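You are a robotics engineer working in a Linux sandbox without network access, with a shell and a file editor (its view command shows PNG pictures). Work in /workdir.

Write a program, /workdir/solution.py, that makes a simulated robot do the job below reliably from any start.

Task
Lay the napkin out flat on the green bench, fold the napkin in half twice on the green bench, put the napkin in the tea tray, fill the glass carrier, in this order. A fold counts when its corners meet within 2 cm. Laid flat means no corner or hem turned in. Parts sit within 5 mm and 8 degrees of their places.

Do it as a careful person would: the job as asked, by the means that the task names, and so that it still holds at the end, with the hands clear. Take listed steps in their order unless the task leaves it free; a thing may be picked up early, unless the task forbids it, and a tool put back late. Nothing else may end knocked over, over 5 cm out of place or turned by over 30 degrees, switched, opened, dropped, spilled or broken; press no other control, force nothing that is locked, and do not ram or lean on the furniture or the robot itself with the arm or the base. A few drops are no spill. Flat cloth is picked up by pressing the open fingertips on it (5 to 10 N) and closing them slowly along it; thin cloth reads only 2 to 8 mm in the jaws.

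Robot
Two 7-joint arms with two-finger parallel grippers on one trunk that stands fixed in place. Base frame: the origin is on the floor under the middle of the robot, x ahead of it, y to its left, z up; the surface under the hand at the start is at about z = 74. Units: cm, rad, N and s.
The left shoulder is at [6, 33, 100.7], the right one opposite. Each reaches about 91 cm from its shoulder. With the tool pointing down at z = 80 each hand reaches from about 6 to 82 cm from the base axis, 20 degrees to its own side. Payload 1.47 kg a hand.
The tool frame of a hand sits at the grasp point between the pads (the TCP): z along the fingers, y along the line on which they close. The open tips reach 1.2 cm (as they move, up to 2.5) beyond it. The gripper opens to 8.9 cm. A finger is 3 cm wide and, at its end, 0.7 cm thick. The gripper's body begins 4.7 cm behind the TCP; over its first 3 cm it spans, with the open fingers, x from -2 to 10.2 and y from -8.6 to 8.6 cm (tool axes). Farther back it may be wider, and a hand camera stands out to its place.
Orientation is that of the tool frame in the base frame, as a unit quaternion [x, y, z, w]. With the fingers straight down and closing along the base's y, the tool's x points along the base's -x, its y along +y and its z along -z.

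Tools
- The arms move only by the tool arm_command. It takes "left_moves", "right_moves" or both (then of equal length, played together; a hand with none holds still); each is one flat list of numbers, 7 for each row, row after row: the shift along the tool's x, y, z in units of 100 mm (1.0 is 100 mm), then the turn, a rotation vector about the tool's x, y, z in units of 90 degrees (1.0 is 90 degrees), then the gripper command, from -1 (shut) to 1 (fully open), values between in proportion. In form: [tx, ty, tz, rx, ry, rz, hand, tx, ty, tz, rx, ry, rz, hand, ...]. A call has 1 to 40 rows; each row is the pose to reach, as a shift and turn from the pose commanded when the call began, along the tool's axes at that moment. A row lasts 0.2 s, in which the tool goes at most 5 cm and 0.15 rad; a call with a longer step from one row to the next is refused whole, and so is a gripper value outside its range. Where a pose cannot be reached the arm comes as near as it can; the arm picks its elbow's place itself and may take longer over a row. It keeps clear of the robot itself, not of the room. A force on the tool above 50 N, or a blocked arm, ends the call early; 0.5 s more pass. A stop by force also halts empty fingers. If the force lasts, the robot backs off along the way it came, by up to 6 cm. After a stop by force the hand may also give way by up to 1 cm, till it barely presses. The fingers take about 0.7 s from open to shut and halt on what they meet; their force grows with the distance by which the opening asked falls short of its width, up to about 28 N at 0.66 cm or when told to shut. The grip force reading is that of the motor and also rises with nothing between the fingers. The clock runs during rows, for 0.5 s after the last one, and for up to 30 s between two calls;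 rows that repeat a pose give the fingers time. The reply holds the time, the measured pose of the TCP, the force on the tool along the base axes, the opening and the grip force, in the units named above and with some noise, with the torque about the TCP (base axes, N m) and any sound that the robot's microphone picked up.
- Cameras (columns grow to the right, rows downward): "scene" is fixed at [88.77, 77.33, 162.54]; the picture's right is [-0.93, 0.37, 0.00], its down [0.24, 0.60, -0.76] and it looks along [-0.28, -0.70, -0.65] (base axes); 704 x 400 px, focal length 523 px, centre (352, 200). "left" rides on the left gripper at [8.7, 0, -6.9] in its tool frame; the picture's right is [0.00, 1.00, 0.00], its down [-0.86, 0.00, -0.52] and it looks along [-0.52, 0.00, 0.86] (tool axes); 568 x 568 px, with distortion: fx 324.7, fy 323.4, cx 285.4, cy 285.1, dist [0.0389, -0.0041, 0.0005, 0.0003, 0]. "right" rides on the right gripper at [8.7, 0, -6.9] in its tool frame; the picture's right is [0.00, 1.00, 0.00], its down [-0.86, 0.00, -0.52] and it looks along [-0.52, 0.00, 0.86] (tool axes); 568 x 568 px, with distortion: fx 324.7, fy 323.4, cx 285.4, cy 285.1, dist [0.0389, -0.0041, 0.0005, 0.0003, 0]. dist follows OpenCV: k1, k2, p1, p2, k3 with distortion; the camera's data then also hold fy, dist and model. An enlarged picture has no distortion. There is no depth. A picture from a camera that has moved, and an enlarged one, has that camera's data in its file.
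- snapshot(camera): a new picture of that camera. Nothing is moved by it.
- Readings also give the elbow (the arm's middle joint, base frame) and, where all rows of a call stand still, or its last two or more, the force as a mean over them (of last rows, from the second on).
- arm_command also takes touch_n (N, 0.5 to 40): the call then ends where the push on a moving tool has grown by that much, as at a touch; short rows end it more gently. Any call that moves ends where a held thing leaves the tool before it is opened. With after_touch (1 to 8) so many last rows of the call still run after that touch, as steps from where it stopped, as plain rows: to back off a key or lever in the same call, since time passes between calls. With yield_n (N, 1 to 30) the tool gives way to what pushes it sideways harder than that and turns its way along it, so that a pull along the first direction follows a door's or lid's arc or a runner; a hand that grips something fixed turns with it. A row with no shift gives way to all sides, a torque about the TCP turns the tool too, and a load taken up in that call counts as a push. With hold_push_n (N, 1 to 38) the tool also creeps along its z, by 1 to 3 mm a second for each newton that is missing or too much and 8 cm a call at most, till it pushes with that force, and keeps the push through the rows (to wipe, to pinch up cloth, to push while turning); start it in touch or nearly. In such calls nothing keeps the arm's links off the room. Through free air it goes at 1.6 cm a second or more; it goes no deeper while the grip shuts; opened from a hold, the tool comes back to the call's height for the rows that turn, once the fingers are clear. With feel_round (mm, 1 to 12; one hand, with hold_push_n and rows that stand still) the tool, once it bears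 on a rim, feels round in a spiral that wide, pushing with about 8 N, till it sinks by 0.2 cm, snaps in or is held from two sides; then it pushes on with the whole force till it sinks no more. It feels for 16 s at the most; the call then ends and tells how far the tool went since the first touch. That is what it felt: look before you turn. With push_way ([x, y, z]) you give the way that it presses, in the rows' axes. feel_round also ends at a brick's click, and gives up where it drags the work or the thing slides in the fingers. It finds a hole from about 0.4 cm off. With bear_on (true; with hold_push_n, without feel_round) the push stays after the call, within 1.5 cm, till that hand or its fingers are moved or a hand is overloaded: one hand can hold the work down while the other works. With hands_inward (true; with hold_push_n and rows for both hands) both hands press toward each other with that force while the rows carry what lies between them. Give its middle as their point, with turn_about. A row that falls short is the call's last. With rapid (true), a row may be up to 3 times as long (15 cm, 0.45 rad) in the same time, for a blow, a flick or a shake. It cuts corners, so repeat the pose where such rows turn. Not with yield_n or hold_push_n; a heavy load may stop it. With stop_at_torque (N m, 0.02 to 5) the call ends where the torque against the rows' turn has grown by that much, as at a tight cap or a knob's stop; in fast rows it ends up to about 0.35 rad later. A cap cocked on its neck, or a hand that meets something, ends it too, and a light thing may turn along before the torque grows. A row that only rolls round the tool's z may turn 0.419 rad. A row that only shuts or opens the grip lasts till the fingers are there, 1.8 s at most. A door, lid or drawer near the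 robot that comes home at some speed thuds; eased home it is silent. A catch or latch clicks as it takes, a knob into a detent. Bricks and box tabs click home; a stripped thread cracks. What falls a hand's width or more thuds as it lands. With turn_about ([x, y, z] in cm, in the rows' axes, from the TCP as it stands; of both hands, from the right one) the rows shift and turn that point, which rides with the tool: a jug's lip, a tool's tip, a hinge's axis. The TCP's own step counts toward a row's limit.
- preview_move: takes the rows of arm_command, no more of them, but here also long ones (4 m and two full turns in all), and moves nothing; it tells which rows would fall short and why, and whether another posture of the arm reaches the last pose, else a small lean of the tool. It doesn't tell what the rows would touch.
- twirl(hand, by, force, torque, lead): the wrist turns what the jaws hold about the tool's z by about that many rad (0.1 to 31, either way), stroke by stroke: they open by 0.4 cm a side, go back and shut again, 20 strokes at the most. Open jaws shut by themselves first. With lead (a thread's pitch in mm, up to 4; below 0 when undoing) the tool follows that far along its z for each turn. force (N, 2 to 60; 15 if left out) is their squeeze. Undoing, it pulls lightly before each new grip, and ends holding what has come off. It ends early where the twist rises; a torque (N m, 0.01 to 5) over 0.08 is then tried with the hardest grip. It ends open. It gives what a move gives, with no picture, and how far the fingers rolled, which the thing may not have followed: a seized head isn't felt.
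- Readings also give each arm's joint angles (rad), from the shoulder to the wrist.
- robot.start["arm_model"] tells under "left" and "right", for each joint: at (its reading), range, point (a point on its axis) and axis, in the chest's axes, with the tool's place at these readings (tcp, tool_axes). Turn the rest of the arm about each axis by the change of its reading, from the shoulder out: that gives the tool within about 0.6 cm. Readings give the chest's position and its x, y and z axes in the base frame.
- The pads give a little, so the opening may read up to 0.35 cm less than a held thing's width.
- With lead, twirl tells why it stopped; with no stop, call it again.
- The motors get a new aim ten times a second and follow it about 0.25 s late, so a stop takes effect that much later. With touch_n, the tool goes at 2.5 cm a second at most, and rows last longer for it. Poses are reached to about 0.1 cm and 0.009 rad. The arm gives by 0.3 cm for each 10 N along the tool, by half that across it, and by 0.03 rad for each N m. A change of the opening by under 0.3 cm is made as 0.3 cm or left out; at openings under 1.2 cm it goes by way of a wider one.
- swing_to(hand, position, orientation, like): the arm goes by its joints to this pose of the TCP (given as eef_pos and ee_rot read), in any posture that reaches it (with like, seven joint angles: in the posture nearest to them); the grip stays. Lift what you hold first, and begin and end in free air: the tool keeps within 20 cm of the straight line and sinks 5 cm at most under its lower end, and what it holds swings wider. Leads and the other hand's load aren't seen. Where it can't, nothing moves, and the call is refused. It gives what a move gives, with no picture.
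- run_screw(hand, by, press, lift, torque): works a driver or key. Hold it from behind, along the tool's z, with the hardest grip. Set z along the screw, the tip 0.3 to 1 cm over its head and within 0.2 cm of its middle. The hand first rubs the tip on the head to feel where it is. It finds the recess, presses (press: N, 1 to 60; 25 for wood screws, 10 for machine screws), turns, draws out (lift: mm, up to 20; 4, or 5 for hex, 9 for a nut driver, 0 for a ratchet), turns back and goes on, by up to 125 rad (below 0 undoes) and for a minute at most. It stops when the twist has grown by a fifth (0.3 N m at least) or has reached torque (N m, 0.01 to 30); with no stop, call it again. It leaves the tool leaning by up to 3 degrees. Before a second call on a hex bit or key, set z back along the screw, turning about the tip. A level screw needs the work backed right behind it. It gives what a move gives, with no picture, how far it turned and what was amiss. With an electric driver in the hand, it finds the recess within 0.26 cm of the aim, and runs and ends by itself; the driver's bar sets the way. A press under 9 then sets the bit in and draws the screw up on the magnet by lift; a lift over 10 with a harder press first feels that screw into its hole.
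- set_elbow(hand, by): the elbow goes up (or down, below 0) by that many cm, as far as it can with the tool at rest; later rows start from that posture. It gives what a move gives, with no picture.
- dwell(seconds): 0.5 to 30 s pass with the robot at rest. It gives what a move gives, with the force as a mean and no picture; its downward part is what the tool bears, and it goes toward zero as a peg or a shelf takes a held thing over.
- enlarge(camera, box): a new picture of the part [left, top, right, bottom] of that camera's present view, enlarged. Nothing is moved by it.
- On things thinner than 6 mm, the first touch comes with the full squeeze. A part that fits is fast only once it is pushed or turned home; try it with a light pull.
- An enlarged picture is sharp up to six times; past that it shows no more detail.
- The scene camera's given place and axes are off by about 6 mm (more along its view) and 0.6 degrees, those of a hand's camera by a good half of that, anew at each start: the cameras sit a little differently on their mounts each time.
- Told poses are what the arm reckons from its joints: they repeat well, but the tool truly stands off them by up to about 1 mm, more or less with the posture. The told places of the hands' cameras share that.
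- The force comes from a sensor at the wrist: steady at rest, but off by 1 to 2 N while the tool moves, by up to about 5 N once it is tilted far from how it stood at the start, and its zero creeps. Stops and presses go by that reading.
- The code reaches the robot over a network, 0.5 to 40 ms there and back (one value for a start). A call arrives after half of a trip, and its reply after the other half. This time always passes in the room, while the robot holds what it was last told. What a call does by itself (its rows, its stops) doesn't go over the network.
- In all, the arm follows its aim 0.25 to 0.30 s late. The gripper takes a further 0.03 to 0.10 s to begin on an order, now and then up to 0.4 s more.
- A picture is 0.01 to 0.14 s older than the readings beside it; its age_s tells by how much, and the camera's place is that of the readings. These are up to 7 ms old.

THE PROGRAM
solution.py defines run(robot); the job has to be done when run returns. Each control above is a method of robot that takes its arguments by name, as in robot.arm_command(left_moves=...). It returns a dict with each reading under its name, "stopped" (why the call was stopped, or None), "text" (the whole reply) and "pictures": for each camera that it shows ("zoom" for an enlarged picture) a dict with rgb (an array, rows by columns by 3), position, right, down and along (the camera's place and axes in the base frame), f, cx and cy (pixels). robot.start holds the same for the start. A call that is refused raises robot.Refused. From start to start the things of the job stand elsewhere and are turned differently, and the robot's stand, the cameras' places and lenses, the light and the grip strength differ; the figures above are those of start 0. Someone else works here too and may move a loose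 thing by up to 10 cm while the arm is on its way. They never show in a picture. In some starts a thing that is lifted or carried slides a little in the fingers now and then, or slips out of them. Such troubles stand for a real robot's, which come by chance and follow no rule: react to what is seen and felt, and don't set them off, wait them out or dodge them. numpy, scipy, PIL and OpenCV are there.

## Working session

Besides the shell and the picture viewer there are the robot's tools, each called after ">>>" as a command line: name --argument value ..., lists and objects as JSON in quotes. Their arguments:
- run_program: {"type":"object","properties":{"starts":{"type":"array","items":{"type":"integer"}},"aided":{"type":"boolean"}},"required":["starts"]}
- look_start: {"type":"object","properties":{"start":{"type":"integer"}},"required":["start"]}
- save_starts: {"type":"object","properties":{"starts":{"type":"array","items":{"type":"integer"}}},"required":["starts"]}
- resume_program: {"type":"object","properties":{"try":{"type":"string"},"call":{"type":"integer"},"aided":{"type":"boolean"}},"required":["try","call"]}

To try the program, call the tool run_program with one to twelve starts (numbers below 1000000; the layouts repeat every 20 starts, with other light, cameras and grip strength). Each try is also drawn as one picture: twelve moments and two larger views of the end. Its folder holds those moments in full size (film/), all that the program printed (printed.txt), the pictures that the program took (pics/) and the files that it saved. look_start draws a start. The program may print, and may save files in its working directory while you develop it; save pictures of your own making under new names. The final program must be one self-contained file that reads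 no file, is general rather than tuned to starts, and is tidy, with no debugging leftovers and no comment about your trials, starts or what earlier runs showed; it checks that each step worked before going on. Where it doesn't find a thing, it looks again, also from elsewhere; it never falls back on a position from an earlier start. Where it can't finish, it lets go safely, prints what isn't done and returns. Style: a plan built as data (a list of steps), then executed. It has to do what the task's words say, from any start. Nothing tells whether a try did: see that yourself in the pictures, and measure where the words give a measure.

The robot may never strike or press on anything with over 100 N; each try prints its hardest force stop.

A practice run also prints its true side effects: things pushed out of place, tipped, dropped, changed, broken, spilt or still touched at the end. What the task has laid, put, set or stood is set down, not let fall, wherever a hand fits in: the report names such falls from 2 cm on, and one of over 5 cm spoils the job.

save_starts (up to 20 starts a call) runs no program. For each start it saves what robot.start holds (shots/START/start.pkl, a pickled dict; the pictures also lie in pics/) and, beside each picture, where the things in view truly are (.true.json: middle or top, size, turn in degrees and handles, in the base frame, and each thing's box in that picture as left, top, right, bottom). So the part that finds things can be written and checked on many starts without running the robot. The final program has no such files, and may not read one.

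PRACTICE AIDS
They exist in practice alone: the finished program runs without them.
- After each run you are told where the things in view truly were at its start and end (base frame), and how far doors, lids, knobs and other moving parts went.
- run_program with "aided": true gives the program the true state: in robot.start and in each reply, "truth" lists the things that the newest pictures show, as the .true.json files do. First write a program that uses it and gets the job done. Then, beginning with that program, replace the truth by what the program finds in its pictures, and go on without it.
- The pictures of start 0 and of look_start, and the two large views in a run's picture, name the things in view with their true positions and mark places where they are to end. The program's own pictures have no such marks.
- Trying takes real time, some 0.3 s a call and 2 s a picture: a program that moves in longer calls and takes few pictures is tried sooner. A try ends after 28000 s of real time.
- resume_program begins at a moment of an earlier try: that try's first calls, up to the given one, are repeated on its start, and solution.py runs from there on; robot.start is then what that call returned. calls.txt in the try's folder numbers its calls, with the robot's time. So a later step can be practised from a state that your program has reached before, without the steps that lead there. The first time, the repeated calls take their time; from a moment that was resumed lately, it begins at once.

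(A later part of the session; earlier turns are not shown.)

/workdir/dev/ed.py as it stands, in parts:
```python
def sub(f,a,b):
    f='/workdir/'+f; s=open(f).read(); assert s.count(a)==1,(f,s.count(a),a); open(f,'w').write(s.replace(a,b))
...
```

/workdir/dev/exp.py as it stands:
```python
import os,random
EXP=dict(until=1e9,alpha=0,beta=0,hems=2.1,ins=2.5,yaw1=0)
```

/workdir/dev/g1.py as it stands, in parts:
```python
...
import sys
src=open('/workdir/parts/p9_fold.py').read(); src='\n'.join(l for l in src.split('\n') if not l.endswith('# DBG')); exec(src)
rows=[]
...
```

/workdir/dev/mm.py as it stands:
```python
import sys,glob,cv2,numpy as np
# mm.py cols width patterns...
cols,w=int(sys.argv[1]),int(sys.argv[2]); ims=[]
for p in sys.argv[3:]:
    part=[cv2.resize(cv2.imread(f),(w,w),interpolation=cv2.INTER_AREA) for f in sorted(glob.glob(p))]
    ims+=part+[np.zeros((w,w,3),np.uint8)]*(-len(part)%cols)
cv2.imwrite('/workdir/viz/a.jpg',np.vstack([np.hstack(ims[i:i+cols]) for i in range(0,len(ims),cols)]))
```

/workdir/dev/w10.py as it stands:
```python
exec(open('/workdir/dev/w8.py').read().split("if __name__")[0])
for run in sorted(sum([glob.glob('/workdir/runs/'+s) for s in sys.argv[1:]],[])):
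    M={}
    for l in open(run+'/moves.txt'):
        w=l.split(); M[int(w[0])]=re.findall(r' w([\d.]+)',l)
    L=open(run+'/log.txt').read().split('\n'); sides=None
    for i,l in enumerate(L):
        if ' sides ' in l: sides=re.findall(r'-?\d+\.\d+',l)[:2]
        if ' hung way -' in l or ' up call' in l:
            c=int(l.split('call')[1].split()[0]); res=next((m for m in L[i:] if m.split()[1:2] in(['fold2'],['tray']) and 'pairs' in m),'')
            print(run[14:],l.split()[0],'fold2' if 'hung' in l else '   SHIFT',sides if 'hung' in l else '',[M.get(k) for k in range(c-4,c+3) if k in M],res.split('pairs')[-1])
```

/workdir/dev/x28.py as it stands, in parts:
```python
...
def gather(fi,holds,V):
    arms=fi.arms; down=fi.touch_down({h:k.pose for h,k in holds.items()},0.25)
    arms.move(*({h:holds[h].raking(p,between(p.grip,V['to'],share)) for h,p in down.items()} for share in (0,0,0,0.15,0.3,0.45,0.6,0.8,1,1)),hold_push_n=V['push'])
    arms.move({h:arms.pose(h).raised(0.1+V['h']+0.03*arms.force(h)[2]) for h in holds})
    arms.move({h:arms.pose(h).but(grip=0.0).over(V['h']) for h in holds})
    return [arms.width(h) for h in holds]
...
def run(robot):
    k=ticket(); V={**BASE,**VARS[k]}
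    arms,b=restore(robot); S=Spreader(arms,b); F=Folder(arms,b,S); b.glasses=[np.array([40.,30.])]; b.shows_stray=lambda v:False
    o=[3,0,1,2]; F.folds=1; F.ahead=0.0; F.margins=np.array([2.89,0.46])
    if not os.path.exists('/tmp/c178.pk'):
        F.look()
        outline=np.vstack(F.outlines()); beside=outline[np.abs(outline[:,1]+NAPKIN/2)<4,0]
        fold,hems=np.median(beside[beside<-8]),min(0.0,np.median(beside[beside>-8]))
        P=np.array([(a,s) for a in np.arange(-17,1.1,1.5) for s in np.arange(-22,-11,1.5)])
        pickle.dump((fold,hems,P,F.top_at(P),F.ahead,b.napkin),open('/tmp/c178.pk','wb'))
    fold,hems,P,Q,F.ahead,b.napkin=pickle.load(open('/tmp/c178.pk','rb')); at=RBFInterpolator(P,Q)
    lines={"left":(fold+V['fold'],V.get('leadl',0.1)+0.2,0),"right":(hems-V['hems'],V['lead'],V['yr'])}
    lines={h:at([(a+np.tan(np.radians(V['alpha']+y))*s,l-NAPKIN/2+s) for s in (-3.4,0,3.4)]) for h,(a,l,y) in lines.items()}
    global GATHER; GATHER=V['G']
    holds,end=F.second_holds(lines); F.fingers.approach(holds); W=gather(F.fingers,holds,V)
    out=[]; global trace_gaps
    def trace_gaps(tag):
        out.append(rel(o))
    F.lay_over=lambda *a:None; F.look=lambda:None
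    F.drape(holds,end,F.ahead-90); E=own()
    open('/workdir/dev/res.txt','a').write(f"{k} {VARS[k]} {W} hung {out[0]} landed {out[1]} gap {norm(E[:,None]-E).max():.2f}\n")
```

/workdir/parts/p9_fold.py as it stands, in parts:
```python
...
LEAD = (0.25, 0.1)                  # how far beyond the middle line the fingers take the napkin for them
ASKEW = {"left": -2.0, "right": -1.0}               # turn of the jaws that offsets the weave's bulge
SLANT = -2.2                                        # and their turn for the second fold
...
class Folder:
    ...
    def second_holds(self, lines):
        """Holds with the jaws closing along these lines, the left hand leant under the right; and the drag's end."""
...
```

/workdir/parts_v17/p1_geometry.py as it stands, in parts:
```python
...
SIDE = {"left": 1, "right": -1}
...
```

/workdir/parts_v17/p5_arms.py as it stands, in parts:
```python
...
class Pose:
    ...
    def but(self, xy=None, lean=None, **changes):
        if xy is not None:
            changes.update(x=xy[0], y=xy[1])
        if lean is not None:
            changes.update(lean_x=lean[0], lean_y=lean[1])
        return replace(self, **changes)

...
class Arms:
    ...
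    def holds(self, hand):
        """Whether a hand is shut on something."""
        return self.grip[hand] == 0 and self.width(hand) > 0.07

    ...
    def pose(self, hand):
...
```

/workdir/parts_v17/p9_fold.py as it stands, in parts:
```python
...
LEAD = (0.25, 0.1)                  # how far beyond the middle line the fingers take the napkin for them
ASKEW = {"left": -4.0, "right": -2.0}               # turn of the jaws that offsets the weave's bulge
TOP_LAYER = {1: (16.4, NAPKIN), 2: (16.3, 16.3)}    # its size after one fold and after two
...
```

>>> run_program --starts '[180,181,182,183,184,187,188,189,192,193,195,198]' --aided true

```text
start 180: the program ran to its end; ended at 295 s after 142 calls; force stops 0; side effects: none; picture: runs/089_start180/film.png
truly, at the start (base frame, cm): napkin middle [52.0, -20.0, 76.1], its own corners [[53.4, -18.5, 74.1], [42.5, -25.2, 74.6], [46.4, -17.5, 75.2], [53.2, -22.6, 78.9]], 17% lying open; green bench top [69.8, -19.8, 74.0], turned -90.0 degrees; tea tray top [52.7, -52.9, 74.4], turned -117.0 degrees; glass carrier middle [59.7, 10.3, 80.7], turned -94.0 degrees; chai glass middle [37.0, 4.2, 78.0], turned -87.0 degrees; chai glass middle [38.1, 15.0, 78.0], turned -108.0 degrees; chai glass middle [46.2, 1.4, 78.0], turned -57.0 degrees; chai glass middle [46.2, 10.1, 78.0], turned -86.0 degrees
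truly, at the end (base frame, cm): napkin middle [48.4, -17.2, 74.2], its own corners [[35.1, 0.7, 74.4], [32.2, -30.5, 74.1], [63.9, -33.9, 74.1], [61.7, -3.8, 74.1]], 93% lying open; green bench top [69.8, -19.8, 74.0], turned -90.0 degrees; tea tray top [52.7, -52.9, 74.4], turned -117.0 degrees; glass carrier middle [59.7, 10.3, 80.7], turned -94.0 degrees; chai glass middle [57.1, 26.4, 78.0], turned -87.0 degrees; chai glass middle [38.1, 15.0, 78.0], turned -108.0 degrees; chai glass middle [46.3, 23.4, 78.0], turned -57.0 degrees; chai glass middle [46.2, 10.1, 78.0], turned -86.0 degrees; tea tray middle [52.7, -52.9, 75.1], turned -117.0 degrees
132 s, make room for the napkin: done

start 181: the program ran to its end; ended at 336 s after 174 calls; force stops 0; side effects: none; picture: runs/089_start181/film.png
truly, at the start (base frame, cm): napkin middle [52.0, -15.0, 76.1], its own corners [[53.4, -13.5, 74.1], [42.5, -20.2, 74.6], [46.4, -12.5, 75.2], [53.2, -17.6, 78.9]], 17% lying open; green bench top [69.8, -14.8, 74.0], turned -90.0 degrees; tea tray top [53.5, -45.5, 74.4], turned -85.0 degrees; glass carrier middle [61.2, 14.4, 80.7], turned -88.0 degrees; chai glass middle [36.7, 6.4, 78.0], turned -109.0 degrees; chai glass middle [37.9, 19.6, 78.0], turned -96.0 degrees; chai glass middle [45.9, 8.9, 78.0], turned -102.0 degrees; chai glass middle [48.3, 19.3, 78.0], turned -81.0 degrees; tea tray middle [53.5, -45.5, 75.1], turned -85.0 degrees
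truly, at the end (base frame, cm): napkin middle [53.5, -45.4, 74.9], its own corners [[61.8, -36.1, 75.0], [57.5, -36.5, 74.5], [60.8, -37.3, 74.5], [61.6, -37.1, 74.7]], 28% lying open; green bench top [69.8, -14.8, 74.0], turned -90.0 degrees; tea tray top [53.5, -45.5, 74.4], turned -85.0 degrees; glass carrier middle [61.2, 14.4, 80.7], turned -88.0 degrees; chai glass middle [46.8, 30.2, 78.0], turned -110.0 degrees; chai glass middle [37.9, 19.6, 78.0], turned -96.0 degrees; chai glass middle [59.7, 29.0, 78.0], turned -102.0 degrees; chai glass middle [48.3, 19.3, 78.0], turned -81.0 degrees; tea tray middle [53.5, -45.5, 75.1], turned -85.0 degrees
87 s, make room for the napkin: done
231 s, lay the napkin out flat: done
267 s, fold the napkin in half: done
303 s, fold the napkin in half again: 3.6 cm off
333 s, put the napkin in the tray: 3.6 cm off
Not done: fold the napkin in half again (3.6 cm off); put the napkin in the tray (3.6 cm off)

start 182: the program ran to its end; ended at 346 s after 182 calls; force stops 0; side effects: none; picture: runs/089_start182/film.png
truly, at the start (base frame, cm): napkin middle [47.0, -15.0, 76.1], its own corners [[48.4, -13.5, 74.1], [37.5, -20.2, 74.6], [41.4, -12.5, 75.2], [48.2, -17.6, 78.9]], 17% lying open; green bench top [64.8, -14.8, 74.0], turned -90.0 degrees; tea tray top [45.1, -46.6, 74.4], turned -67.0 degrees; glass carrier middle [56.8, 14.6, 80.7], turned -85.0 degrees; chai glass middle [32.3, 6.2, 78.0], turned -96.0 degrees; chai glass middle [34.0, 17.1, 78.0], turned -95.0 degrees; chai glass middle [43.5, 7.2, 78.0], turned -101.0 degrees; chai glass middle [43.8, 18.7, 78.0], turned -74.0 degrees
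truly, at the end (base frame, cm): napkin middle [45.6, -47.1, 74.7], its own corners [[50.2, -36.2, 74.8], [49.3, -36.7, 74.8], [49.9, -36.5, 74.5], [49.1, -37.0, 75.4]], 27% lying open; green bench top [64.8, -14.8, 74.0], turned -90.0 degrees; tea tray top [45.1, -46.6, 74.4], turned -67.0 degrees; glass carrier middle [56.8, 14.6, 80.7], turned -85.0 degrees; chai glass middle [46.3, 40.2, 78.0], turned -93.0 degrees; chai glass middle [34.0, 17.1, 78.0], turned -95.0 degrees; chai glass middle [47.4, 29.3, 78.0], turned -102.0 degrees; chai glass middle [43.8, 18.7, 78.0], turned -74.0 degrees; tea tray middle [45.1, -46.6, 75.1], turned -67.0 degrees
90 s, make room for the napkin: done
206 s, lay the napkin out flat: done
277 s, fold the napkin in half: done
313 s, fold the napkin in half again: done
343 s, put the napkin in the tray: 3.0 cm off
Not done: put the napkin in the tray (3.0 cm off)

start 183: the program ran to its end; ended at 397 s after 211 calls; force stops 0; side effects: none; picture: runs/089_start183/film.png
truly, at the start (base frame, cm): napkin middle [42.0, -20.0, 76.1], its own corners [[43.4, -18.5, 74.1], [32.5, -25.2, 74.6], [36.4, -17.5, 75.2], [43.2, -22.6, 78.9]], 17% lying open; green bench top [59.8, -19.8, 74.0], turned -90.0 degrees; tea tray top [42.1, -53.7, 74.4], turned -85.0 degrees; glass carrier middle [51.9, 7.2, 80.7], turned -85.0 degrees; chai glass middle [28.6, 3.1, 78.0], turned -90.0 degrees; chai glass middle [27.9, 12.5, 78.0], turned -59.0 degrees; chai glass middle [36.8, 4.6, 78.0], turned -101.0 degrees; chai glass middle [39.4, 14.5, 78.0], turned -96.0 degrees; tea tray middle [42.1, -53.7, 75.1], turned -85.0 degrees
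truly, at the end (base frame, cm): napkin middle [43.3, -50.8, 75.6], its own corners [[53.3, -46.9, 74.5], [49.3, -46.2, 74.5], [51.0, -38.7, 76.6], [50.7, -47.3, 75.5]], 27% lying open; green bench top [59.8, -19.8, 74.0], turned -90.0 degrees; tea tray top [42.1, -53.7, 74.4], turned -85.0 degrees; glass carrier middle [51.9, 7.2, 80.7], turned -85.0 degrees; chai glass middle [46.4, 23.4, 78.0], turned -90.0 degrees; chai glass middle [27.9, 12.5, 78.0], turned -59.0 degrees; chai glass middle [58.6, 22.9, 78.0], turned -100.0 degrees; chai glass middle [39.4, 14.5, 78.0], turned -96.0 degrees; tea tray middle [42.1, -53.7, 75.1], turned -85.0 degrees; spice box middle [55.6, 24.7, 57.5], turned -90.0 degrees
123 s, make room for the napkin: done
242 s, lay the napkin out flat: done
278 s, fold the napkin in half: done
321 s, fold the napkin in half again: 4.2 cm off
397 s, put the napkin in the tray: the napkin hangs over the tray's rim, once more
397 s, make room for the napkin: done

start 184: the program ran to its end; ended at 289 s after 144 calls; force stops 0; side effects: none; picture: runs/089_start184/film.png
truly, at the start (base frame, cm): napkin middle [47.0, -25.0, 76.1], its own corners [[48.4, -23.6, 74.1], [37.5, -30.2, 74.6], [41.4, -22.6, 75.2], [48.2, -27.6, 78.9]], 17% lying open; green bench top [64.8, -24.8, 74.0], turned -90.0 degrees; tea tray top [48.7, -57.6, 74.4], turned -96.0 degrees; glass carrier middle [56.2, 4.8, 80.7], turned -124.0 degrees; chai glass middle [30.8, -2.6, 78.0], turned -102.0 degrees; chai glass middle [33.7, 9.2, 78.0], turned -56.0 degrees; chai glass middle [40.4, 0.6, 78.0], turned -94.0 degrees; chai glass middle [42.4, 9.8, 78.0], turned -95.0 degrees; tea tray middle [48.7, -57.6, 75.1], turned -96.0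 degrees
truly, at the end (base frame, cm): napkin middle [50.4, -22.6, 74.2], its own corners [[66.2, -39.3, 74.1], [66.1, -6.3, 74.1], [34.6, -7.0, 75.3], [35.7, -39.2, 74.1]], 94% lying open; green bench top [64.8, -24.8, 74.0], turned -90.0 degrees; tea tray top [48.7, -57.6, 74.4], turned -96.0 degrees; glass carrier middle [56.2, 4.8, 80.7], turned -124.0 degrees; chai glass middle [44.8, 21.4, 78.0], turned -102.0 degrees; chai glass middle [33.7, 9.2, 78.0], turned -56.0 degrees; chai glass middle [59.0, 20.7, 78.0], turned -91.0 degrees; chai glass middle [42.4, 9.8, 78.0], turned -95.0 degrees; tea tray middle [48.7, -57.6, 75.1], turned -96.0 degrees
86 s, make room for the napkin: done

start 187: the program ran to its end; ended at 311 s after 154 calls; force stops 0; side effects: none; picture: runs/089_start187/film.png
truly, at the start (base frame, cm): napkin middle [42.0, -30.0, 76.1], its own corners [[43.4, -28.6, 74.1], [32.5, -35.2, 74.6], [36.4, -27.6, 75.2], [43.2, -32.6, 78.9]], 17% lying open; green bench top [59.8, -29.8, 74.0], turned -90.0 degrees; tea tray top [42.1, -59.7, 74.4], turned -106.0 degrees; glass carrier middle [49.5, 2.2, 80.7], turned -99.0 degrees; chai glass middle [27.9, -7.4, 78.0], turned -107.0 degrees; chai glass middle [27.3, 3.4, 78.0], turned -85.0 degrees; chai glass middle [36.2, -7.3, 78.0], turned -96.0 degrees; chai glass middle [35.8, 3.0, 78.0], turned -87.0 degrees; tea tray middle [42.1, -59.7, 75.1], turned -106.0 degrees
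truly, at the end (base frame, cm): napkin middle [42.0, -60.5, 74.8], its own corners [[52.6, -55.1, 74.7], [51.1, -54.8, 74.5], [51.4, -55.1, 74.5], [52.1, -55.6, 74.8]], 27% lying open; green bench top [59.8, -29.8, 74.0], turned -90.0 degrees; tea tray top [42.1, -59.7, 74.4], turned -106.0 degrees; glass carrier middle [49.5, 2.2, 80.7], turned -99.0 degrees; chai glass middle [52.0, 26.4, 78.0], turned -107.0 degrees; chai glass middle [27.3, 3.4, 78.0], turned -85.0 degrees; chai glass middle [44.0, 18.6, 78.0], turned -96.0 degrees; chai glass middle [35.8, 3.0, 78.0], turned -87.0 degrees; tea tray middle [42.1, -59.7, 75.1], turned -106.0 degrees
86 s, make room for the napkin: done
199 s, lay the napkin out flat: done
246 s, fold the napkin in half: done
280 s, fold the napkin in half again: 2.8 cm off
309 s, put the napkin in the tray: 2.8 cm off
Not done: fold the napkin in half again (2.8 cm off); put the napkin in the tray (2.8 cm off)

start 188: the program ran to its end; ended at 276 s after 145 calls; force stops 0; side effects: none; picture: runs/089_start188/film.png
truly, at the start (base frame, cm): napkin middle [42.0, -20.0, 76.1], its own corners [[43.4, -18.5, 74.1], [32.5, -25.2, 74.6], [36.4, -17.5, 75.2], [43.2, -22.6, 78.9]], 17% lying open; green bench top [59.8, -19.8, 74.0], turned -90.0 degrees; tea tray top [40.8, -49.7, 74.4], turned -88.0 degrees; glass carrier middle [51.5, 6.3, 80.7], turned -108.0 degrees; chai glass middle [26.7, 2.4, 78.0], turned -63.0 degrees; chai glass middle [26.6, 14.2, 78.0], turned -68.0 degrees; chai glass middle [36.2, 1.6, 78.0], turned -100.0 degrees; chai glass middle [37.9, 13.0, 78.0], turned -68.0 degrees; tea tray middle [40.8, -49.7, 75.1], turned -88.0 degrees
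truly, at the end (base frame, cm): napkin middle [52.6, -13.8, 74.1], its own corners [[38.8, 6.4, 74.1], [33.3, -26.9, 74.1], [66.5, -32.8, 74.1], [64.8, -3.0, 74.0]], 94% lying open; green bench top [59.8, -19.8, 74.0], turned -90.0 degrees; tea tray top [40.8, -49.9, 74.4], turned -88.0 degrees; glass carrier middle [52.7, 9.5, 80.7], turned -108.0 degrees; chai glass middle [46.7, 32.2, 78.0], turned -64.0 degrees; chai glass middle [26.6, 14.2, 78.0], turned -68.0 degrees; chai glass middle [46.2, 21.7, 78.0], turned -100.0 degrees; chai glass middle [37.9, 13.0, 78.0], turned -68.0 degrees; tea tray middle [40.8, -49.9, 75.1], turned -88.0 degrees
106 s, make room for the napkin: done

start 189: the program ran to its end; ended at 277 s after 144 calls; force stops 0; side effects: none; picture: runs/089_start189/film.png
truly, at the start (base frame, cm): napkin middle [42.0, -25.0, 76.1], its own corners [[43.4, -23.6, 74.1], [32.5, -30.2, 74.6], [36.4, -22.6, 75.2], [43.2, -27.6, 78.9]], 17% lying open; green bench top [59.8, -24.8, 74.0], turned -90.0 degrees; tea tray top [42.1, -54.4, 74.4], turned -89.0 degrees; glass carrier middle [51.4, 2.5, 80.7], turned -54.0 degrees; chai glass middle [25.8, -1.6, 78.0], turned -100.0 degrees; chai glass middle [29.4, 10.1, 78.0], turned -112.0 degrees; chai glass middle [36.7, 0.1, 78.0], turned -89.0 degrees; chai glass middle [37.6, 7.6, 78.0], turned -95.0 degrees; tea tray middle [42.1, -54.4, 75.1], turned -89.0 degrees
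truly, at the end (base frame, cm): napkin middle [41.4, -22.3, 74.2], its own corners [[47.9, -4.4, 74.1], [49.9, -38.2, 74.1], [49.7, -39.3, 74.1], [49.8, -5.3, 74.5]], 54% lying open; green bench top [59.8, -24.8, 74.0], turned -90.0 degrees; tea tray top [42.1, -54.4, 74.4], turned -89.0 degrees; glass carrier middle [51.4, 5.0, 80.7], turned -55.0 degrees; chai glass middle [47.7, 26.5, 78.0], turned -100.0 degrees; chai glass middle [29.4, 10.1, 78.0], turned -112.0 degrees; chai glass middle [44.7, 16.3, 78.0], turned -89.0 degrees; chai glass middle [37.6, 7.6, 78.0], turned -95.0 degrees
90 s, make room for the napkin: done
233 s, lay the napkin out flat: done
277 s, fold the napkin in half: 3.8 cm off, once more
277 s, make room for the napkin: done

start 192: the program ran to its end; ended at 277 s after 144 calls; force stops 0; side effects: none; picture: runs/089_start192/film.png
truly, at the start (base frame, cm): napkin middle [52.0, -15.0, 76.1], its own corners [[53.4, -13.5, 74.1], [42.5, -20.2, 74.6], [46.4, -12.5, 75.2], [53.2, -17.6, 78.9]], 17% lying open; green bench top [69.8, -14.8, 74.0], turned -90.0 degrees; tea tray top [55.2, -47.4, 74.4], turned -76.0 degrees; glass carrier middle [60.9, 11.6, 80.7], turned -62.0 degrees; chai glass middle [39.7, 8.3, 78.0], turned -87.0 degrees; chai glass middle [36.4, 20.5, 78.0], turned -66.0 degrees; chai glass middle [47.0, 9.2, 78.0], turned -87.0 degrees; chai glass middle [47.0, 20.0, 78.0], turned -84.0 degrees; tea tray middle [55.2, -47.4, 75.1], turned -76.0 degrees
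truly, at the end (base frame, cm): napkin middle [48.7, -12.9, 74.2], its own corners [[67.6, -26.9, 74.1], [36.2, -31.0, 75.7], [30.8, 0.9, 74.6], [59.0, 2.5, 74.8]], 93% lying open; green bench top [69.8, -14.8, 74.0], turned -90.0 degrees; tea tray top [55.2, -47.4, 74.4], turned -76.0 degrees; glass carrier middle [61.0, 13.7, 80.7], turned -62.0 degrees; chai glass middle [51.6, 30.3, 78.0], turned -84.0 degrees; chai glass middle [36.4, 20.5, 78.0], turned -66.0 degrees; chai glass middle [65.3, 27.4, 78.0], turned -90.0 degrees; chai glass middle [47.0, 20.0, 78.0], turned -84.0 degrees
100 s, make room for the napkin: done

start 193: the program ran to its end; ended at 412 s after 216 calls; force stops 0; side effects: none; picture: runs/089_start193/film.png
truly, at the start (base frame, cm): napkin middle [42.0, -15.0, 76.1], its own corners [[43.4, -13.5, 74.1], [32.5, -20.2, 74.6], [36.4, -12.5, 75.2], [43.2, -17.6, 78.9]], 17% lying open; green bench top [59.8, -14.8, 74.0], turned -90.0 degrees; tea tray top [43.1, -46.6, 74.4], turned -99.0 degrees; glass carrier middle [52.6, 16.4, 80.7], turned -96.0 degrees; chai glass middle [28.5, 8.1, 78.0], turned -87.0 degrees; chai glass middle [29.8, 20.0, 78.0], turned -80.0 degrees; chai glass middle [38.3, 7.4, 78.0], turned -81.0 degrees; chai glass middle [38.8, 18.1, 78.0], turned -85.0 degrees; tea tray middle [43.1, -46.6, 75.1], turned -99.0 degrees
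truly, at the end (base frame, cm): napkin middle [43.1, -47.4, 74.8], its own corners [[53.1, -40.2, 74.7], [51.6, -40.2, 74.5], [52.2, -42.8, 74.5], [52.4, -41.4, 74.6]], 27% lying open; green bench top [59.8, -14.8, 74.0], turned -90.0 degrees; tea tray top [43.1, -46.6, 74.4], turned -99.0 degrees; glass carrier middle [52.6, 16.4, 80.7], turned -96.0 degrees; chai glass middle [44.7, 44.1, 78.0], turned -87.0 degrees; chai glass middle [29.8, 20.0, 78.0], turned -80.0 degrees; chai glass middle [46.4, 31.4, 78.0], turned -81.0 degrees; chai glass middle [38.8, 18.1, 78.0], turned -85.0 degrees; tea tray middle [43.1, -46.6, 75.1], turned -99.0 degrees
116 s, make room for the napkin: done
274 s, lay the napkin out flat: done
345 s, fold the napkin in half: done
381 s, fold the napkin in half again: 3.3 cm off
410 s, put the napkin in the tray: 2.9 cm off
Not done: fold the napkin in half again (3.3 cm off); put the napkin in the tray (2.9 cm off)

start 195: the program ran to its end; ended at 276 s after 151 calls; force stops 0; side effects: none; picture: runs/089_start195/film.png
truly, at the start (base frame, cm): napkin middle [47.0, -15.0, 76.1], its own corners [[48.4, -13.5, 74.1], [37.5, -20.2, 74.6], [41.4, -12.5, 75.2], [48.2, -17.6, 78.9]], 17% lying open; green bench top [64.8, -14.8, 74.0], turned -90.0 degrees; tea tray top [45.1, -46.8, 74.4], turned -100.0 degrees; glass carrier middle [55.8, 14.2, 80.7], turned -119.0 degrees; chai glass middle [31.6, 7.4, 78.0], turned -93.0 degrees; chai glass middle [30.9, 20.2, 78.0], turned -88.0 degrees; chai glass middle [41.6, 9.6, 78.0], turned -94.0 degrees; chai glass middle [40.4, 18.2, 78.0], turned -89.0 degrees; tea tray middle [45.1, -46.8, 75.1], turned -100.0 degrees
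truly, at the end (base frame, cm): napkin middle [49.6, -12.8, 74.1], its own corners [[32.8, 4.8, 74.1], [33.3, -27.8, 74.1], [65.7, -28.9, 74.1], [65.1, 3.6, 74.1]], 97% lying open; green bench top [64.8, -14.8, 74.0], turned -90.0 degrees; tea tray top [45.1, -46.8, 74.4], turned -100.0 degrees; glass carrier middle [55.8, 14.2, 80.7], turned -119.0 degrees; chai glass middle [47.6, 29.3, 78.0], turned -93.0 degrees; chai glass middle [30.9, 20.2, 78.0], turned -88.0 degrees; chai glass middle [59.6, 29.8, 78.0], turned -94.0 degrees; chai glass middle [40.4, 18.2, 78.0], turned -89.0 degrees
90 s, make room for the napkin: done

start 198: the program ran to its end; ended at 288 s after 134 calls; force stops 0; side effects: none; picture: runs/089_start198/film.png
truly, at the start (base frame, cm): napkin middle [52.0, -15.0, 76.1], its own corners [[53.4, -13.5, 74.1], [42.5, -20.2, 74.6], [46.4, -12.5, 75.2], [53.2, -17.6, 78.9]], 17% lying open; green bench top [69.8, -14.8, 74.0], turned -90.0 degrees; tea tray top [52.8, -47.9, 74.4], turned -101.0 degrees; glass carrier middle [62.5, 12.2, 80.7], turned -101.0 degrees; chai glass middle [38.7, 6.3, 78.0], turned -82.0 degrees; chai glass middle [39.3, 18.6, 78.0], turned -105.0 degrees; chai glass middle [46.6, 8.8, 78.0], turned -81.0 degrees; chai glass middle [50.1, 19.2, 78.0], turned -84.0 degrees; tea tray middle [52.8, -47.9, 75.1], turned -101.0 degrees
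truly, at the end (base frame, cm): napkin middle [42.1, -14.0, 74.2], its own corners [[48.2, 3.8, 74.5], [50.6, -29.5, 74.1], [50.4, -30.4, 75.1], [50.9, 2.7, 74.1]], 54% lying open; green bench top [69.8, -14.8, 74.0], turned -90.0 degrees; tea tray top [52.8, -47.9, 74.4], turned -101.0 degrees; glass carrier middle [62.5, 12.2, 80.7], turned -101.0 degrees; chai glass middle [46.7, 30.6, 78.0], turned -84.0 degrees; chai glass middle [39.3, 18.6, 78.0], turned -105.0 degrees; chai glass middle [58.5, 29.1, 78.0], turned -82.0 degrees; chai glass middle [50.1, 19.2, 78.0], turned -84.0 degrees
121 s, make room for the napkin: done
239 s, lay the napkin out flat: done
288 s, fold the napkin in half: 3.7 cm off, once more
288 s, make room for the napkin: done
```

```bash
cd /workdir; python3 dev/w8.py '089*' | cut -c1-230; python3 dev/w10.py '089*' | cut -c1-200; python3 dev/s2.py '089*' | cut -c1-300
```

```text
fold 1
089_181 231 None None [0.94 -0.51] [2.89 0.46] [[0.2, 0.2]] [-0.0  0.1] [-2.0 -0.3] 0.36 
089_182 206 None None [0.81 -0.33] [2.89 0.46] [[0.03, 0.19], [0.19, 0.19]] [ 0.3  0.4] [-0.1  0.4] 0.61 
089_183 242 None None [0.71 -0.39] [2.89 0.46] [[0.2, 0.2]] [ 1.3  0.8] [ 0.2  0.0] 0.37 397 FAIL the napkin hangs over the trays rim
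089_187 199 None None [0.86 -0.39] [2.89 0.46] [[0.21, 0.21]] [-0.4 -0.2] [ 0.4 -0.1] 1.42 
089_189 233 None None [0.77 -0.42] [2.89 0.46] [[0.19, 0.19]] [-1.9  0.9] [ 0.2  1.1] 3.76 
089_193 274 None None [0.66 -0.31] [2.89 0.46] [[0.17, 0.21], [0.23, 0.21]] [ 0.9 -0.5] [ 0.4 -0.8] 0.55 
089_198 239 None None [0.87 -0.55] [2.89 0.46] [[0.2, 0.2]] [-2.7  1.1] [ 0.2  0.9] 3.71 
fold 2
089_181 231 None None None L [-0.0  0.1] R [-2.0 -0.3] [[0.23, 0.29]] hung [ 0.4  0.4] [-3.0  0.6] [-1.3 -0.3] | [ 0.2  0.4] [-3.9  0.1] [-1.7 -0.9] 4.11 3.56 | [ 0.2  1.0] [-4.1  0.5] [-0.8 -0.2] 4.35 3.6
089_182 206 None None None L [ 0.3  0.4] R [-0.1  0.4] [[0.29, 0.32]] hung [ 0.5  0.5] [-0.5  0.2] [-0.1  0.1] | [ 0.2  0.4] [-0.7  0.1] [ 0.0 -0.4] 1.08 1.64 | [ 1.1  0.8] [ 0.2  0.3] [ 0.8  0.5] 1.49 2.99
089_183 242 None None None L [ 1.3  0.8] R [ 0.2  0.0] [[0.27, 0.27]] hung [ 1.4  0.7] [-2.5  1.9] [-0.0  0.5] | [ 1.7  0.7] [-4.6 -0.4] [-0.3 -0.5] 6.41 4.24 | [ 2.6  0.4] [-1.4  1.1] [ 0.5  8.6] 8.77 None
089_187 199 None None None L [-0.4 -0.2] R [ 0.4 -0.1] [[0.36, 0.27]] hung [-0.3  0.2] [-1.5  0.3] [-1.1 -0.3] | [-0.4  0.4] [-2.0  0.2] [-1.6 -0.9] 2.01 2.78 | [ 0.5  0.5] [-1.0  0.8] [-0.7  0.5] 1.54 2.83
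089_193 274 None None None L [ 0.9 -0.5] R [ 0.4 -0.8] [[0.48, 0.27]] hung [-0.1  1.8] [-1.2  1.8] [-0.1 -0.1] | [-0.2  1.6] [-1.9  1.7] [-0.6 -0.9] 2.87 3.27 | [ 0.7  1.2] [-0.8  1.2] [-0.2 -1.4] 2.76 2.94
089_start181 281 fold2 ['-17.42', '0.0'] [['1.73', '1.67'], ['1.67', '1.67'], ['0.23', '0.29'], ['0.23', '0.29'], ['0.23', '0.29'], ['3.08', '2.95']]  [0.49 1.96 4.11]
089_start181 315    SHIFT  [['8.87'], ['1.6'], ['1.57'], ['0.43'], ['0.43'], ['0.43'], ['0.43']]  [0.85 1.06 4.35]
089_start182 293 fold2 ['-16.99', '0.0'] [['1.63', '1.82'], ['1.6', '1.79'], ['0.29', '0.32'], ['0.29', '0.32'], ['0.32', '0.32'], ['3.04', '2.85']]  [0.67 0.91 1.08]
089_start182 326    SHIFT  [['8.9'], ['1.82'], ['1.73'], ['0.45'], ['0.45'], ['0.45'], ['0.45']]  [0.52 0.7 1.49]
089_start183 297 fold2 ['-16.80', '0.0'] [['1.8', '1.84'], ['1.84', '1.8'], ['0.27', '0.27'], ['0.27', '0.27'], ['0.27', '0.27'], ['3.09', '2.86']]  [0.99 2. 6.41]
089_start183 378    SHIFT  [['7.99'], ['1.8'], ['1.73'], ['1.16'], ['1.16'], ['1.16'], ['1.16']]  [2.04 2.81 8.77]
089_start187 260 fold2 ['-17.20', '0.0'] [['1.8', '1.68'], ['1.77', '1.65'], ['0.36', '0.27'], ['0.36', '0.27'], ['0.33', '0.27'], ['3.0', '3.0']]  [0.57 1.17 2.01]
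089_start187 292    SHIFT  [['8.88'], ['1.92'], ['1.77'], ['0.39'], ['0.39'], ['0.39'], ['0.39']]  [0.42 0.71 1.54]
089_start193 360 fold2 ['-16.89', '-0.14'] [['1.6', '1.85'], ['1.6', '1.81'], ['0.48', '0.27'], ['0.27', '0.27'], ['0.32', '0.27'], ['3.15', '3.0']]  [1.1 1.64 2.87]
089_start193 393    SHIFT  [['8.88'], ['1.85'], ['1.85'], ['0.61'], ['0.57'], ['0.57'], ['0.57']]  [1.39 1.42 2.76]
089_start180 [[[46.21,]
 90 MOVED chai glass [46.3, 23.4, 78.0]0 call 44 !! [[[36.95,]
 119 MOVED chai glass [57.1, 26.4, 78.0]0 call 54 !! [0.17]134:any kite [0.54]151:any180 kite [0.52]165:any0 [0.47]196:hem180 miss[0.0][0.46]210:hem180 [0.49]222:hem180 [0.47]241:any0 [0.5]270:hem180
089_start181 [[[36.57,]!! [[[45.73,]
 75 MOVED chai glass [59.7, 29.0, 78.0]0 call 37 !! [0.17]89:any kite [0.49]106:any180 kite [0.49]117:any0 [0.42]148:hem180 miss[0.07][0.42]161:hem180 [0.99]e0.1 SQ [1.0]e0.1 s0.3 k1.0 SH [0.99]e0.1 s0.3 k-0.4 s0.3 fold1=2.02 !! fold2=4.11 tray=4.35
089_start182 [[[43.48,]!! [[[32.31,]
 77 MOVED chai glass [46.3, 40.2, 78.0]1 call 39 !! [0.17]94:any kite [0.42]111:hem0 [0.42]124:hem0 [0.81]154:hem180 [0.97]e0.1 SQ [1.0]e0.1 s0.4 k0.2 s0.4 miss[0.03,0.19]fold1=0.54 fold2=1.08 tray=1.49
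089_start183 [[[28.81,]
 82 MOVED chai glass [46.4, 23.4, 78.0]0 call 45 !! [[[37.04,]
 111 MOVED chai glass [58.7, 22.9, 78.0]0 call 55 !! [0.17]128:any [0.17][0.17]143:any kite [0.62]159:hem0 [0.63]169:hem0 [0.98]e0.6 SQ [1.0]e0.7 s0.7 k0.7 SH [0.99]e0.7 s0.7 k0.2 s0.7 fold1=1.68 fold2=6.41 fold2=6.34 !! fold2=6.25 tray=8.77 
 397 FAIL the napkin hangs over the trays rim 
 397 UNFOLD put the napkin in the tray 
089_start184 [[[30.68,]!! [[[40.31,]
 73 MOVED chai glass [58.6, 20.8, 78.1]4 call 36 !! [0.17]89:any kite [0.61]111:any180 kite [0.46]123:any0 [0.46]155:hem180 miss[0.0][0.46]171:hem180 [0.47]181:hem180 [0.46]205:any180 [0.7]233:any180 [0.56]265:hem0
089_start187 [[28.07,]!! [[[28.,]
 73 MOVED chai glass [52.0, 26.4, 78.0]0 call 36 !! [0.17]88:any kite [0.45]107:any180 kite [0.7]121:hem180 [0.98]e0.4 SQ [1.0]e0.1 s0.3 k0.9 SH [0.99]e0.1 s0.3 k-0.5 s0.3 fold1=0.65 fold2=2.01 tray=1.54
089_start188 [[[36.18,]!! [[[26.68,]
 78 MOVED chai glass [46.7, 32.2, 78.0]0 call 38 !! 
 98 MOVED glass carrier [52.7, 9.5, 80.7]0 call 44 [0.17]112:any kite [0.56]130:hem180 [0.98]159:hem180 miss[0.0,0.15][0.95]175:hem180 [0.97]203:hem180 miss[0.0,0.19][0.94]218:hem180 [0.95]248:hem0
089_start189 [[37.62,]!! [[[25.7,]!! 
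 83 MOVED glass carrier [51.4, 5.0, 80.7]0 call 39 [0.17]92:any kite [0.36]112:any180 kite [0.59]134:hem180 [0.61]144:any0 [0.9]174:hem180 [0.93]e0.3 TURN 184:hem0 miss[0.0,0.24][0.94]e0.3 SQ [1.0]e0.1 s0.3 k0.4 s0.3 fold1=2.14 
 277 UNFOLD fold the napkin in half 277:hem0
089_start192 [[46.78,]!! [[[46.88,]
 73 MOVED chai glass [65.1, 27.3, 78.1]3 call 37 !! 
 92 MOVED glass carrier [61.0, 13.7, 80.7]0 call 43 [0.17]102:any kite [0.43]121:any180 kite [0.43]134:any180 [0.59]162:any0 [0.51]192:hem180 [0.93]220:hem0 [0.9]236:hem0 [0.94]248:hem180 miss[0.0,0.2][0.91]263:hem0 [0.93]276:hem0
089_start193 [[[38.43,]
 76 MOVED chai glass [46.4, 31.4, 78.0]0 call 40 !! [[[28.69,]
 104 MOVED chai glass [44.8, 44.2, 78.0]0 call 50 !! [0.17]118:any kite [0.5]135:hem180 !! miss[0.0][0.51]149:hem0 [0.98]e0.0 TURN 184:hem0 miss[0.08,0.21][0.96]e0.1 TURN 204:hem0 [0.98]e0.4 SQ [1.0]e0.5 s0.5 k0.6 SH [0.98]e0.5 s0.5 k-0.2 s0.5 fold1=1.03 fold2=2.87 !! tray=2.76
089_start195 [[[31.63,]!! [[[41.64,]
 77 MOVED chai glass [59.6, 29.8, 78.0]0 call 38 !! [0.17]95:any kite [0.51]113:any180 kite [0.41]125:any180 [0.68]153:hem0 [0.96]183:hem0 [0.93]199:hem0 [0.93]215:hem0 [0.94]e2.9 TURN 225:hem0 [0.94]e2.8 TURN 243:hem0 [0.97]e0.8 SQ
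089_start198 [[46.26,]
 77 MOVED chai glass [46.7, 30.7, 78.0]0 call 38 !! [[[46.37,]
 108 MOVED chai glass [58.5, 29.1, 78.0]0 call 49 !! [0.17]124:any kite [0.36]141:any180 kite [0.36]154:any0 [0.41]185:hem180 [0.98]e0.2 SQ [1.0]e0.1 s0.4 k0.4 s0.4 fold1=2.94 
 288 UNFOLD fold the napkin in half 288:hem0
```

```bash
cd /workdir; python3 - <<'E'
exec(open('/workdir/dev/ed.py').read())
sub('parts/p9_fold.py','{"left": -2.0, "right": -1.0}','{"left": -4.0, "right": -2.0}')
sub('dev/x28.py','''holds,end=F.second_holds(lines); F''','''holds,end=F.second_holds(lines)
    if 'way' in V:
        for h,hold in holds.items(): hold.way=hold.pose.yaw+90*SIDE[h]+(0 if V['way']>0 else 180)
    F''')
sub('dev/x28.py','''for share in (0,0,0,0.15,0.3,0.45,0.6,0.8,1,1))''','''for share in ((0,0,0,0.15,0.3,0.45,0.6,0.8,1,1) if 'slow' not in V else (0,0,0,*np.linspace(0.07,1,14),1)))''')
sub('dev/x28.py','''    F.lay_over=lambda''','''    for h,hold in holds.items(): hold.pose=hold.pose.but(xy=arms.pose(h).xy) if 'way' in V else hold.pose
    F.lay_over=lambda''')
E
echo '[dict(way=1),dict(G=7.9,slow=1),dict(to=1.0,h=0.25),dict(G=5.6),dict(way=-1)]' > dev/vars.txt; rm -f /tmp/ticket_*; python3 dev/build.py dev dev/exp.py dev/rs.py dev/x28.py; grep -h "gap_at 2\|EST [st][tr]a" runs/089_start18[27]/log.txt runs/083_start1{64,69,72,67}/log.txt; ls dev/*.py | tr '\n' ' '
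```

```text
2370 lines
313 gap_at 2 0.18 0.57 17.31 16.92 -0.19
313 EST stack 1.64
343 gap_at 2 1.24 0.77 17.61 16.94 -1.01
343 EST tray 2.99
280 gap_at 2 -0.03 0.63 18.21 16.84 0.22
280 EST stack 2.78
309 gap_at 2 0.22 1.19 18.05 16.66 -0.74
309 EST tray 2.83
340 gap_at 2 0.55 0.94 16.90 17.04 -0.72
340 EST stack 2.10
369 gap_at 2 0.84 1.40 16.98 16.38 -1.40
369 EST tray 1.63
329 gap_at 2 0.15 0.47 17.58 16.85 -0.02
329 EST stack 1.78
362 gap_at 2 0.75 0.19 16.99 16.99 -0.07
362 EST tray 1.40
335 gap_at 2 0.37 0.96 17.59 16.72 -0.61
335 EST stack 2.13
364 gap_at 2 1.69 -1.93 17.12 19.52 0.91
364 EST tray 6.48
805 gap_at 2 1.90 1.69 17.35 17.02 -0.63
805 EST stack 3.77
836 gap_at 2 2.21 -1.61 17.08 14.07 1.46
836 EST tray 3.54
304 gap_at 2 0.16 0.49 16.92 17.17 0.02
304 EST stack 1.81
334 gap_at 2 0.05 1.36 16.91 16.91 -0.48
334 EST tray 2.19
dev/a8.py dev/a9.py dev/b8.py dev/build.py dev/c8.py dev/chain.py dev/dbg.py dev/draw.py dev/e1.py dev/e2.py dev/e3.py dev/e4.py dev/e5.py dev/e6.py dev/e7.py dev/ed.py dev/exp.py dev/f1.py dev/f2.py dev/f3.py dev/f4.py dev/f5.py dev/f6.py dev/f9.py dev/g1.py dev/g2.py dev/g3.py dev/g4.py dev/g5.py dev/g6.py dev/g7.py dev/g8.py dev/g9.py dev/h9.py dev/k1.py dev/k2.py dev/load.py dev/lv.py dev/mkrs.py dev/mm.py dev/mock.py dev/mont.py dev/names.py dev/opt.py dev/opt2.py dev/pick.py dev/pick2.py dev/r0.py dev/r1.py dev/r10.py dev/r11.py dev/r2.py dev/r20.py dev/r3.py dev/r4.py dev/r4lib.py dev/r5.py dev/r6.py dev/r7.py dev/r8.py dev/r9.py dev/room.py dev/rs.py dev/s2.py dev/s91.py dev/sheet.py dev/short.py dev/ss.py dev/stock.py dev/t1.py dev/t10.py dev/t11.py dev/t12.py dev/t13.py dev/t14.py dev/t15.py dev/t16.py dev/t2.py dev/t3.py dev/t4.py dev/t5.py dev/t6.py dev/t7.py dev/t8.py dev/t9.py dev/u1.py dev/u2.py dev/vx.py dev/w1.py dev/w10.py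 dev/w2.py dev/w3.py dev/w4.py dev/w5.py dev/w6.py dev/w7.py dev/w8.py dev/w9.py dev/x1.py dev/x10.py dev/x2.py dev/x20.py dev/x21.py dev/x22.py dev/x23.py dev/x24.py dev/x25.py dev/x26.py dev/x27.py dev/x28.py dev/x29.py dev/x3.py dev/x4.py dev/x5.py dev/x6.py dev/x7.py dev/x8.py dev/x9.py dev/xl.py dev/xlib.py dev/xm.py 
```

>>> resume_program --try "083_start178" --call 112 --aided true

```text
start 178: the program ran to its end; ended at 243 s after 9 calls; force stops 0; side effects: napkin is still touched; picture: runs/090_start178/film.png
truly, at the start (base frame, cm): napkin middle [52.0, -15.0, 76.1], its own corners [[53.4, -13.5, 74.1], [42.5, -20.2, 74.6], [46.4, -12.5, 75.2], [53.2, -17.6, 78.9]], 17% lying open; green bench top [69.8, -14.8, 74.0], turned -90.0 degrees; tea tray top [52.8, -47.9, 74.4], turned -101.0 degrees; glass carrier middle [62.5, 12.2, 80.7], turned -101.0 degrees; chai glass middle [38.7, 6.3, 78.0], turned -82.0 degrees; chai glass middle [39.3, 18.6, 78.0], turned -105.0 degrees; chai glass middle [46.6, 8.8, 78.0], turned -81.0 degrees; chai glass middle [50.1, 19.2, 78.0], turned -84.0 degrees; tea tray middle [52.8, -47.9, 75.1], turned -101.0 degrees
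truly, at the end (base frame, cm): napkin middle [42.2, -15.7, 74.7], its own corners [[51.2, -7.8, 74.2], [45.0, -8.9, 74.1], [49.7, -8.5, 74.1], [50.6, -7.7, 74.6]], 23% lying open; green bench top [69.8, -14.8, 74.0], turned -90.0 degrees; tea tray top [52.8, -47.9, 74.4], turned -101.0 degrees; glass carrier middle [62.5, 12.2, 80.7], turned -101.0 degrees; chai glass middle [46.7, 30.3, 78.0], turned -83.0 degrees; chai glass middle [39.3, 18.6, 78.0], turned -105.0 degrees; chai glass middle [58.4, 28.8, 78.0], turned -82.0 degrees; chai glass middle [50.1, 19.2, 78.0], turned -84.0 degrees; tea tray middle [52.8, -47.9, 75.1], turned -101.0 degrees
```

```bash
cd /workdir; tail -1 dev/res.txt
```

```text
0 {'way': 1} [0.32, 0.28] hung (0.7 -0.9 -0.3) (-1.9 -2.9 -2.3) (0.0 -2.8 -0.2) landed (0.6 -0.1 -0.4) (-5.6 -1.2 -0.5) (-0.9 -0.8 -0.5) gap 6.30
```

>>> resume_program --try "083_start178" --call 112 --aided true

```text
start 178: the program ran to its end; ended at 244 s after 9 calls; force stops 0; side effects: napkin is still touched; picture: runs/091_start178/film.png
truly, at the start (base frame, cm): napkin middle [52.0, -15.0, 76.1], its own corners [[53.4, -13.5, 74.1], [42.5, -20.2, 74.6], [46.4, -12.5, 75.2], [53.2, -17.6, 78.9]], 17% lying open; green bench top [69.8, -14.8, 74.0], turned -90.0 degrees; tea tray top [52.8, -47.9, 74.4], turned -101.0 degrees; glass carrier middle [62.5, 12.2, 80.7], turned -101.0 degrees; chai glass middle [38.7, 6.3, 78.0], turned -82.0 degrees; chai glass middle [39.3, 18.6, 78.0], turned -105.0 degrees; chai glass middle [46.6, 8.8, 78.0], turned -81.0 degrees; chai glass middle [50.1, 19.2, 78.0], turned -84.0 degrees; tea tray middle [52.8, -47.9, 75.1], turned -101.0 degrees
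truly, at the end (base frame, cm): napkin middle [41.8, -16.7, 74.7], its own corners [[49.1, -6.7, 74.3], [46.0, -9.5, 74.1], [48.7, -9.7, 74.1], [50.0, -8.7, 74.6]], 23% lying open; green bench top [69.8, -14.8, 74.0], turned -90.0 degrees; tea tray top [52.8, -47.9, 74.4], turned -101.0 degrees; glass carrier middle [62.5, 12.2, 80.7], turned -101.0 degrees; chai glass middle [46.7, 30.3, 78.0], turned -83.0 degrees; chai glass middle [39.3, 18.6, 78.0], turned -105.0 degrees; chai glass middle [58.4, 28.8, 78.0], turned -82.0 degrees; chai glass middle [50.1, 19.2, 78.0], turned -84.0 degrees; tea tray middle [52.8, -47.9, 75.1], turned -101.0 degrees
```

```bash
cd /workdir; tail -1 dev/res.txt; ls runs/083_start178/*.jpg | head -40; grep -n "PATIENCE" -B8 -A30 parts/p8_napkin.py | head -120
```

```text
1 {'G': 7.9, 'slow': 1} [0.28, 0.32] hung (0.0 -0.7 -1.9) (-1.4 -4.1 -1.7) (0.2 -3.9 0.0) landed (-0.9 2.0 -0.3) (-3.9 -0.8 -0.5) (-1.3 -1.0 -0.5) gap 4.11
runs/083_start178/d01_top.jpg
runs/083_start178/d02_aim.jpg
runs/083_start178/d03_top.jpg
runs/083_start178/d04_aim.jpg
runs/083_start178/d05_top.jpg
runs/083_start178/d06_top.jpg
runs/083_start178/d07_both.jpg
runs/083_start178/d08_both.jpg
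runs/083_start178/d09_both.jpg
runs/083_start178/d10_both.jpg
runs/083_start178/d11_fold1.jpg
runs/083_start178/d12_both.jpg
runs/083_start178/d13_both.jpg
runs/083_start178/d14_fold1.jpg
runs/083_start178/d15_both.jpg
runs/083_start178/d16_both.jpg
runs/083_start178/d17_fold2.jpg
runs/083_start178/d18_top.jpg
runs/083_start178/d19_top.jpg
runs/083_start178/d20_top.jpg
runs/083_start178/d21_top.jpg
runs/083_start178/d22_aim.jpg
runs/083_start178/d23_aim.jpg
runs/083_start178/d24_top.jpg
runs/083_start178/d25_top.jpg
runs/083_start178/d26_top.jpg
runs/083_start178/d27_top.jpg
runs/083_start178/d28_top.jpg
runs/083_start178/d29_top.jpg
runs/083_start178/d30_both.jpg
runs/083_start178/d31_both.jpg
runs/083_start178/d32_both.jpg
runs/083_start178/d33_both.jpg
runs/083_start178/d34_fold1.jpg
runs/083_start178/d35_both.jpg
runs/083_start178/d36_both.jpg
runs/083_start178/d37_fold2.jpg
runs/083_start178/d38_both.jpg
runs/083_start178/d39_both.jpg
runs/083_start178/d40_tray.jpg
44-        self.seen = None            # the newest view of it
45-        self.centre, self.turn = None, 0.0
46-
47-    def lay_flat(self):
48-        self.held, self.touches, self.quarters = self.fingers.still_held(self.held), [], 3
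49-        for attempt in range(70):
50-            self.seen = self.bench.see_napkin("left" if "right" in self.held else "right", whole=not self.held)
51-            self.centre, self.turn = self.bench.free_spot()
52:            late = max(0.0, self.arms.clock - PATIENCE)
53-            self.quarters *= not late
54-            remedy = self.remedy(self.seen, slack=0.9 + 0.02 * (max(0, attempt - 20) + late))
55-            trace("REMEDY", remedy and remedy.__name__, self.touches.count(remedy))  # DBG
56-            if remedy is None:
57-                return
58-            if late > OVERTIME:
59-                break
60-            if remedy == self.lay_anew or self.touches.count(remedy) == 2:
61-                self.lay_anew(self.seen)
62-            else:
63-                self.touches.append(remedy)
64-                remedy(self.seen)
65-        raise Failure("the napkin did not come to lie flat")
66-
67-    def stray(self):
68-        return self.seen.stray()
69-
70-    def give_up(self):
71-        self.fingers.give_up()
72-        self.held = {}
73-
74-    def remedy(self, cloth, slack):
75-        """What the napkin needs next; None if it lies flat, square and clear of other things."""
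76-        if self.held or cloth.area < 0.88 * NAPKIN ** 2 or cloth.worst_corner().missing > max(2.9, slack):
77-            return self.lay_anew
78-        trace("   worst", cloth.worst_corner().due, cloth.worst_corner().missing, bool(cloth.weave))  # DBG
79-        if self.quarters > 0 and self.wanted_turn(cloth):
80-            return self.turn_round
81-        if cloth.worst_corner().missing > slack:
82-            return self.unroll
```

```bash
cd /workdir; python3 dev/mm.py 3 640 runs/083_start178/d11_fold1.jpg runs/083_start178/d17_fold2.jpg runs/083_start173/*fold1.jpg runs/083_start164/*fold1.jpg runs/089_start182/*fold1.jpg 2>&1 | tail -2
```

```text
(no output)
```

View /workdir/viz/a.jpg

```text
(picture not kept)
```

```bash
cd /workdir; echo '[0,0,dict(G=5.3),dict(to=1.0,h=0.25),dict(way=-1)]' > dev/vars.txt; grep -ho "'G': [0-9.]*\|G=[0-9.,()]*\|gather=[0-9.,()]*" dev/x*.py dev/r*.py | sort | uniq -c | head -20; grep -n "GATHER" parts_v1[0-6]/p9*.py parts_v[5-9]/p9*.py | grep " = " | cut -c1-150
```

```text
      1 G=
      2 G=6.8,
      1 G=8.9,
      1 gather=
parts_v13/p9_fold.py:3:FOLD_PINCH, GATHER = 3.6, 6.8       # openings of the jaws for the first fold and for the second
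parts_v13/p9_fold.py:123:            holds = {"left": self.fingers.pressing("left", at_fold - 2.4 * unit(turn), turn - 180, GATHER, [lean], 0),
parts_v14/p9_fold.py:3:FOLD_PINCH, GATHER = 3.6, 6.8       # openings of the jaws for the first fold and for the second
parts_v14/p9_fold.py:120:            holds = {"left": self.fingers.pressing("left", at_fold - 2.4 * unit(turn), turn - 180, GATHER, [lean], 0),
parts_v15/p9_fold.py:3:FOLD_PINCH, GATHER = 3.6, 6.8       # openings of the jaws for the first fold and for the second
parts_v15/p9_fold.py:137:            holds = {hand: self.fingers.pressing(hand, middle, heading(left - right) - 90 * SIDE[hand], GATHER,
parts_v16/p9_fold.py:3:FOLD_PINCH, GATHER = 3.6, 6.8       # openings of the jaws for the first fold and for the second
parts_v16/p9_fold.py:138:            holds = {hand: self.fingers.pressing(hand, middle, heading(left - right) - 90 * SIDE[hand] - EXP["alpha"], GATHER
```

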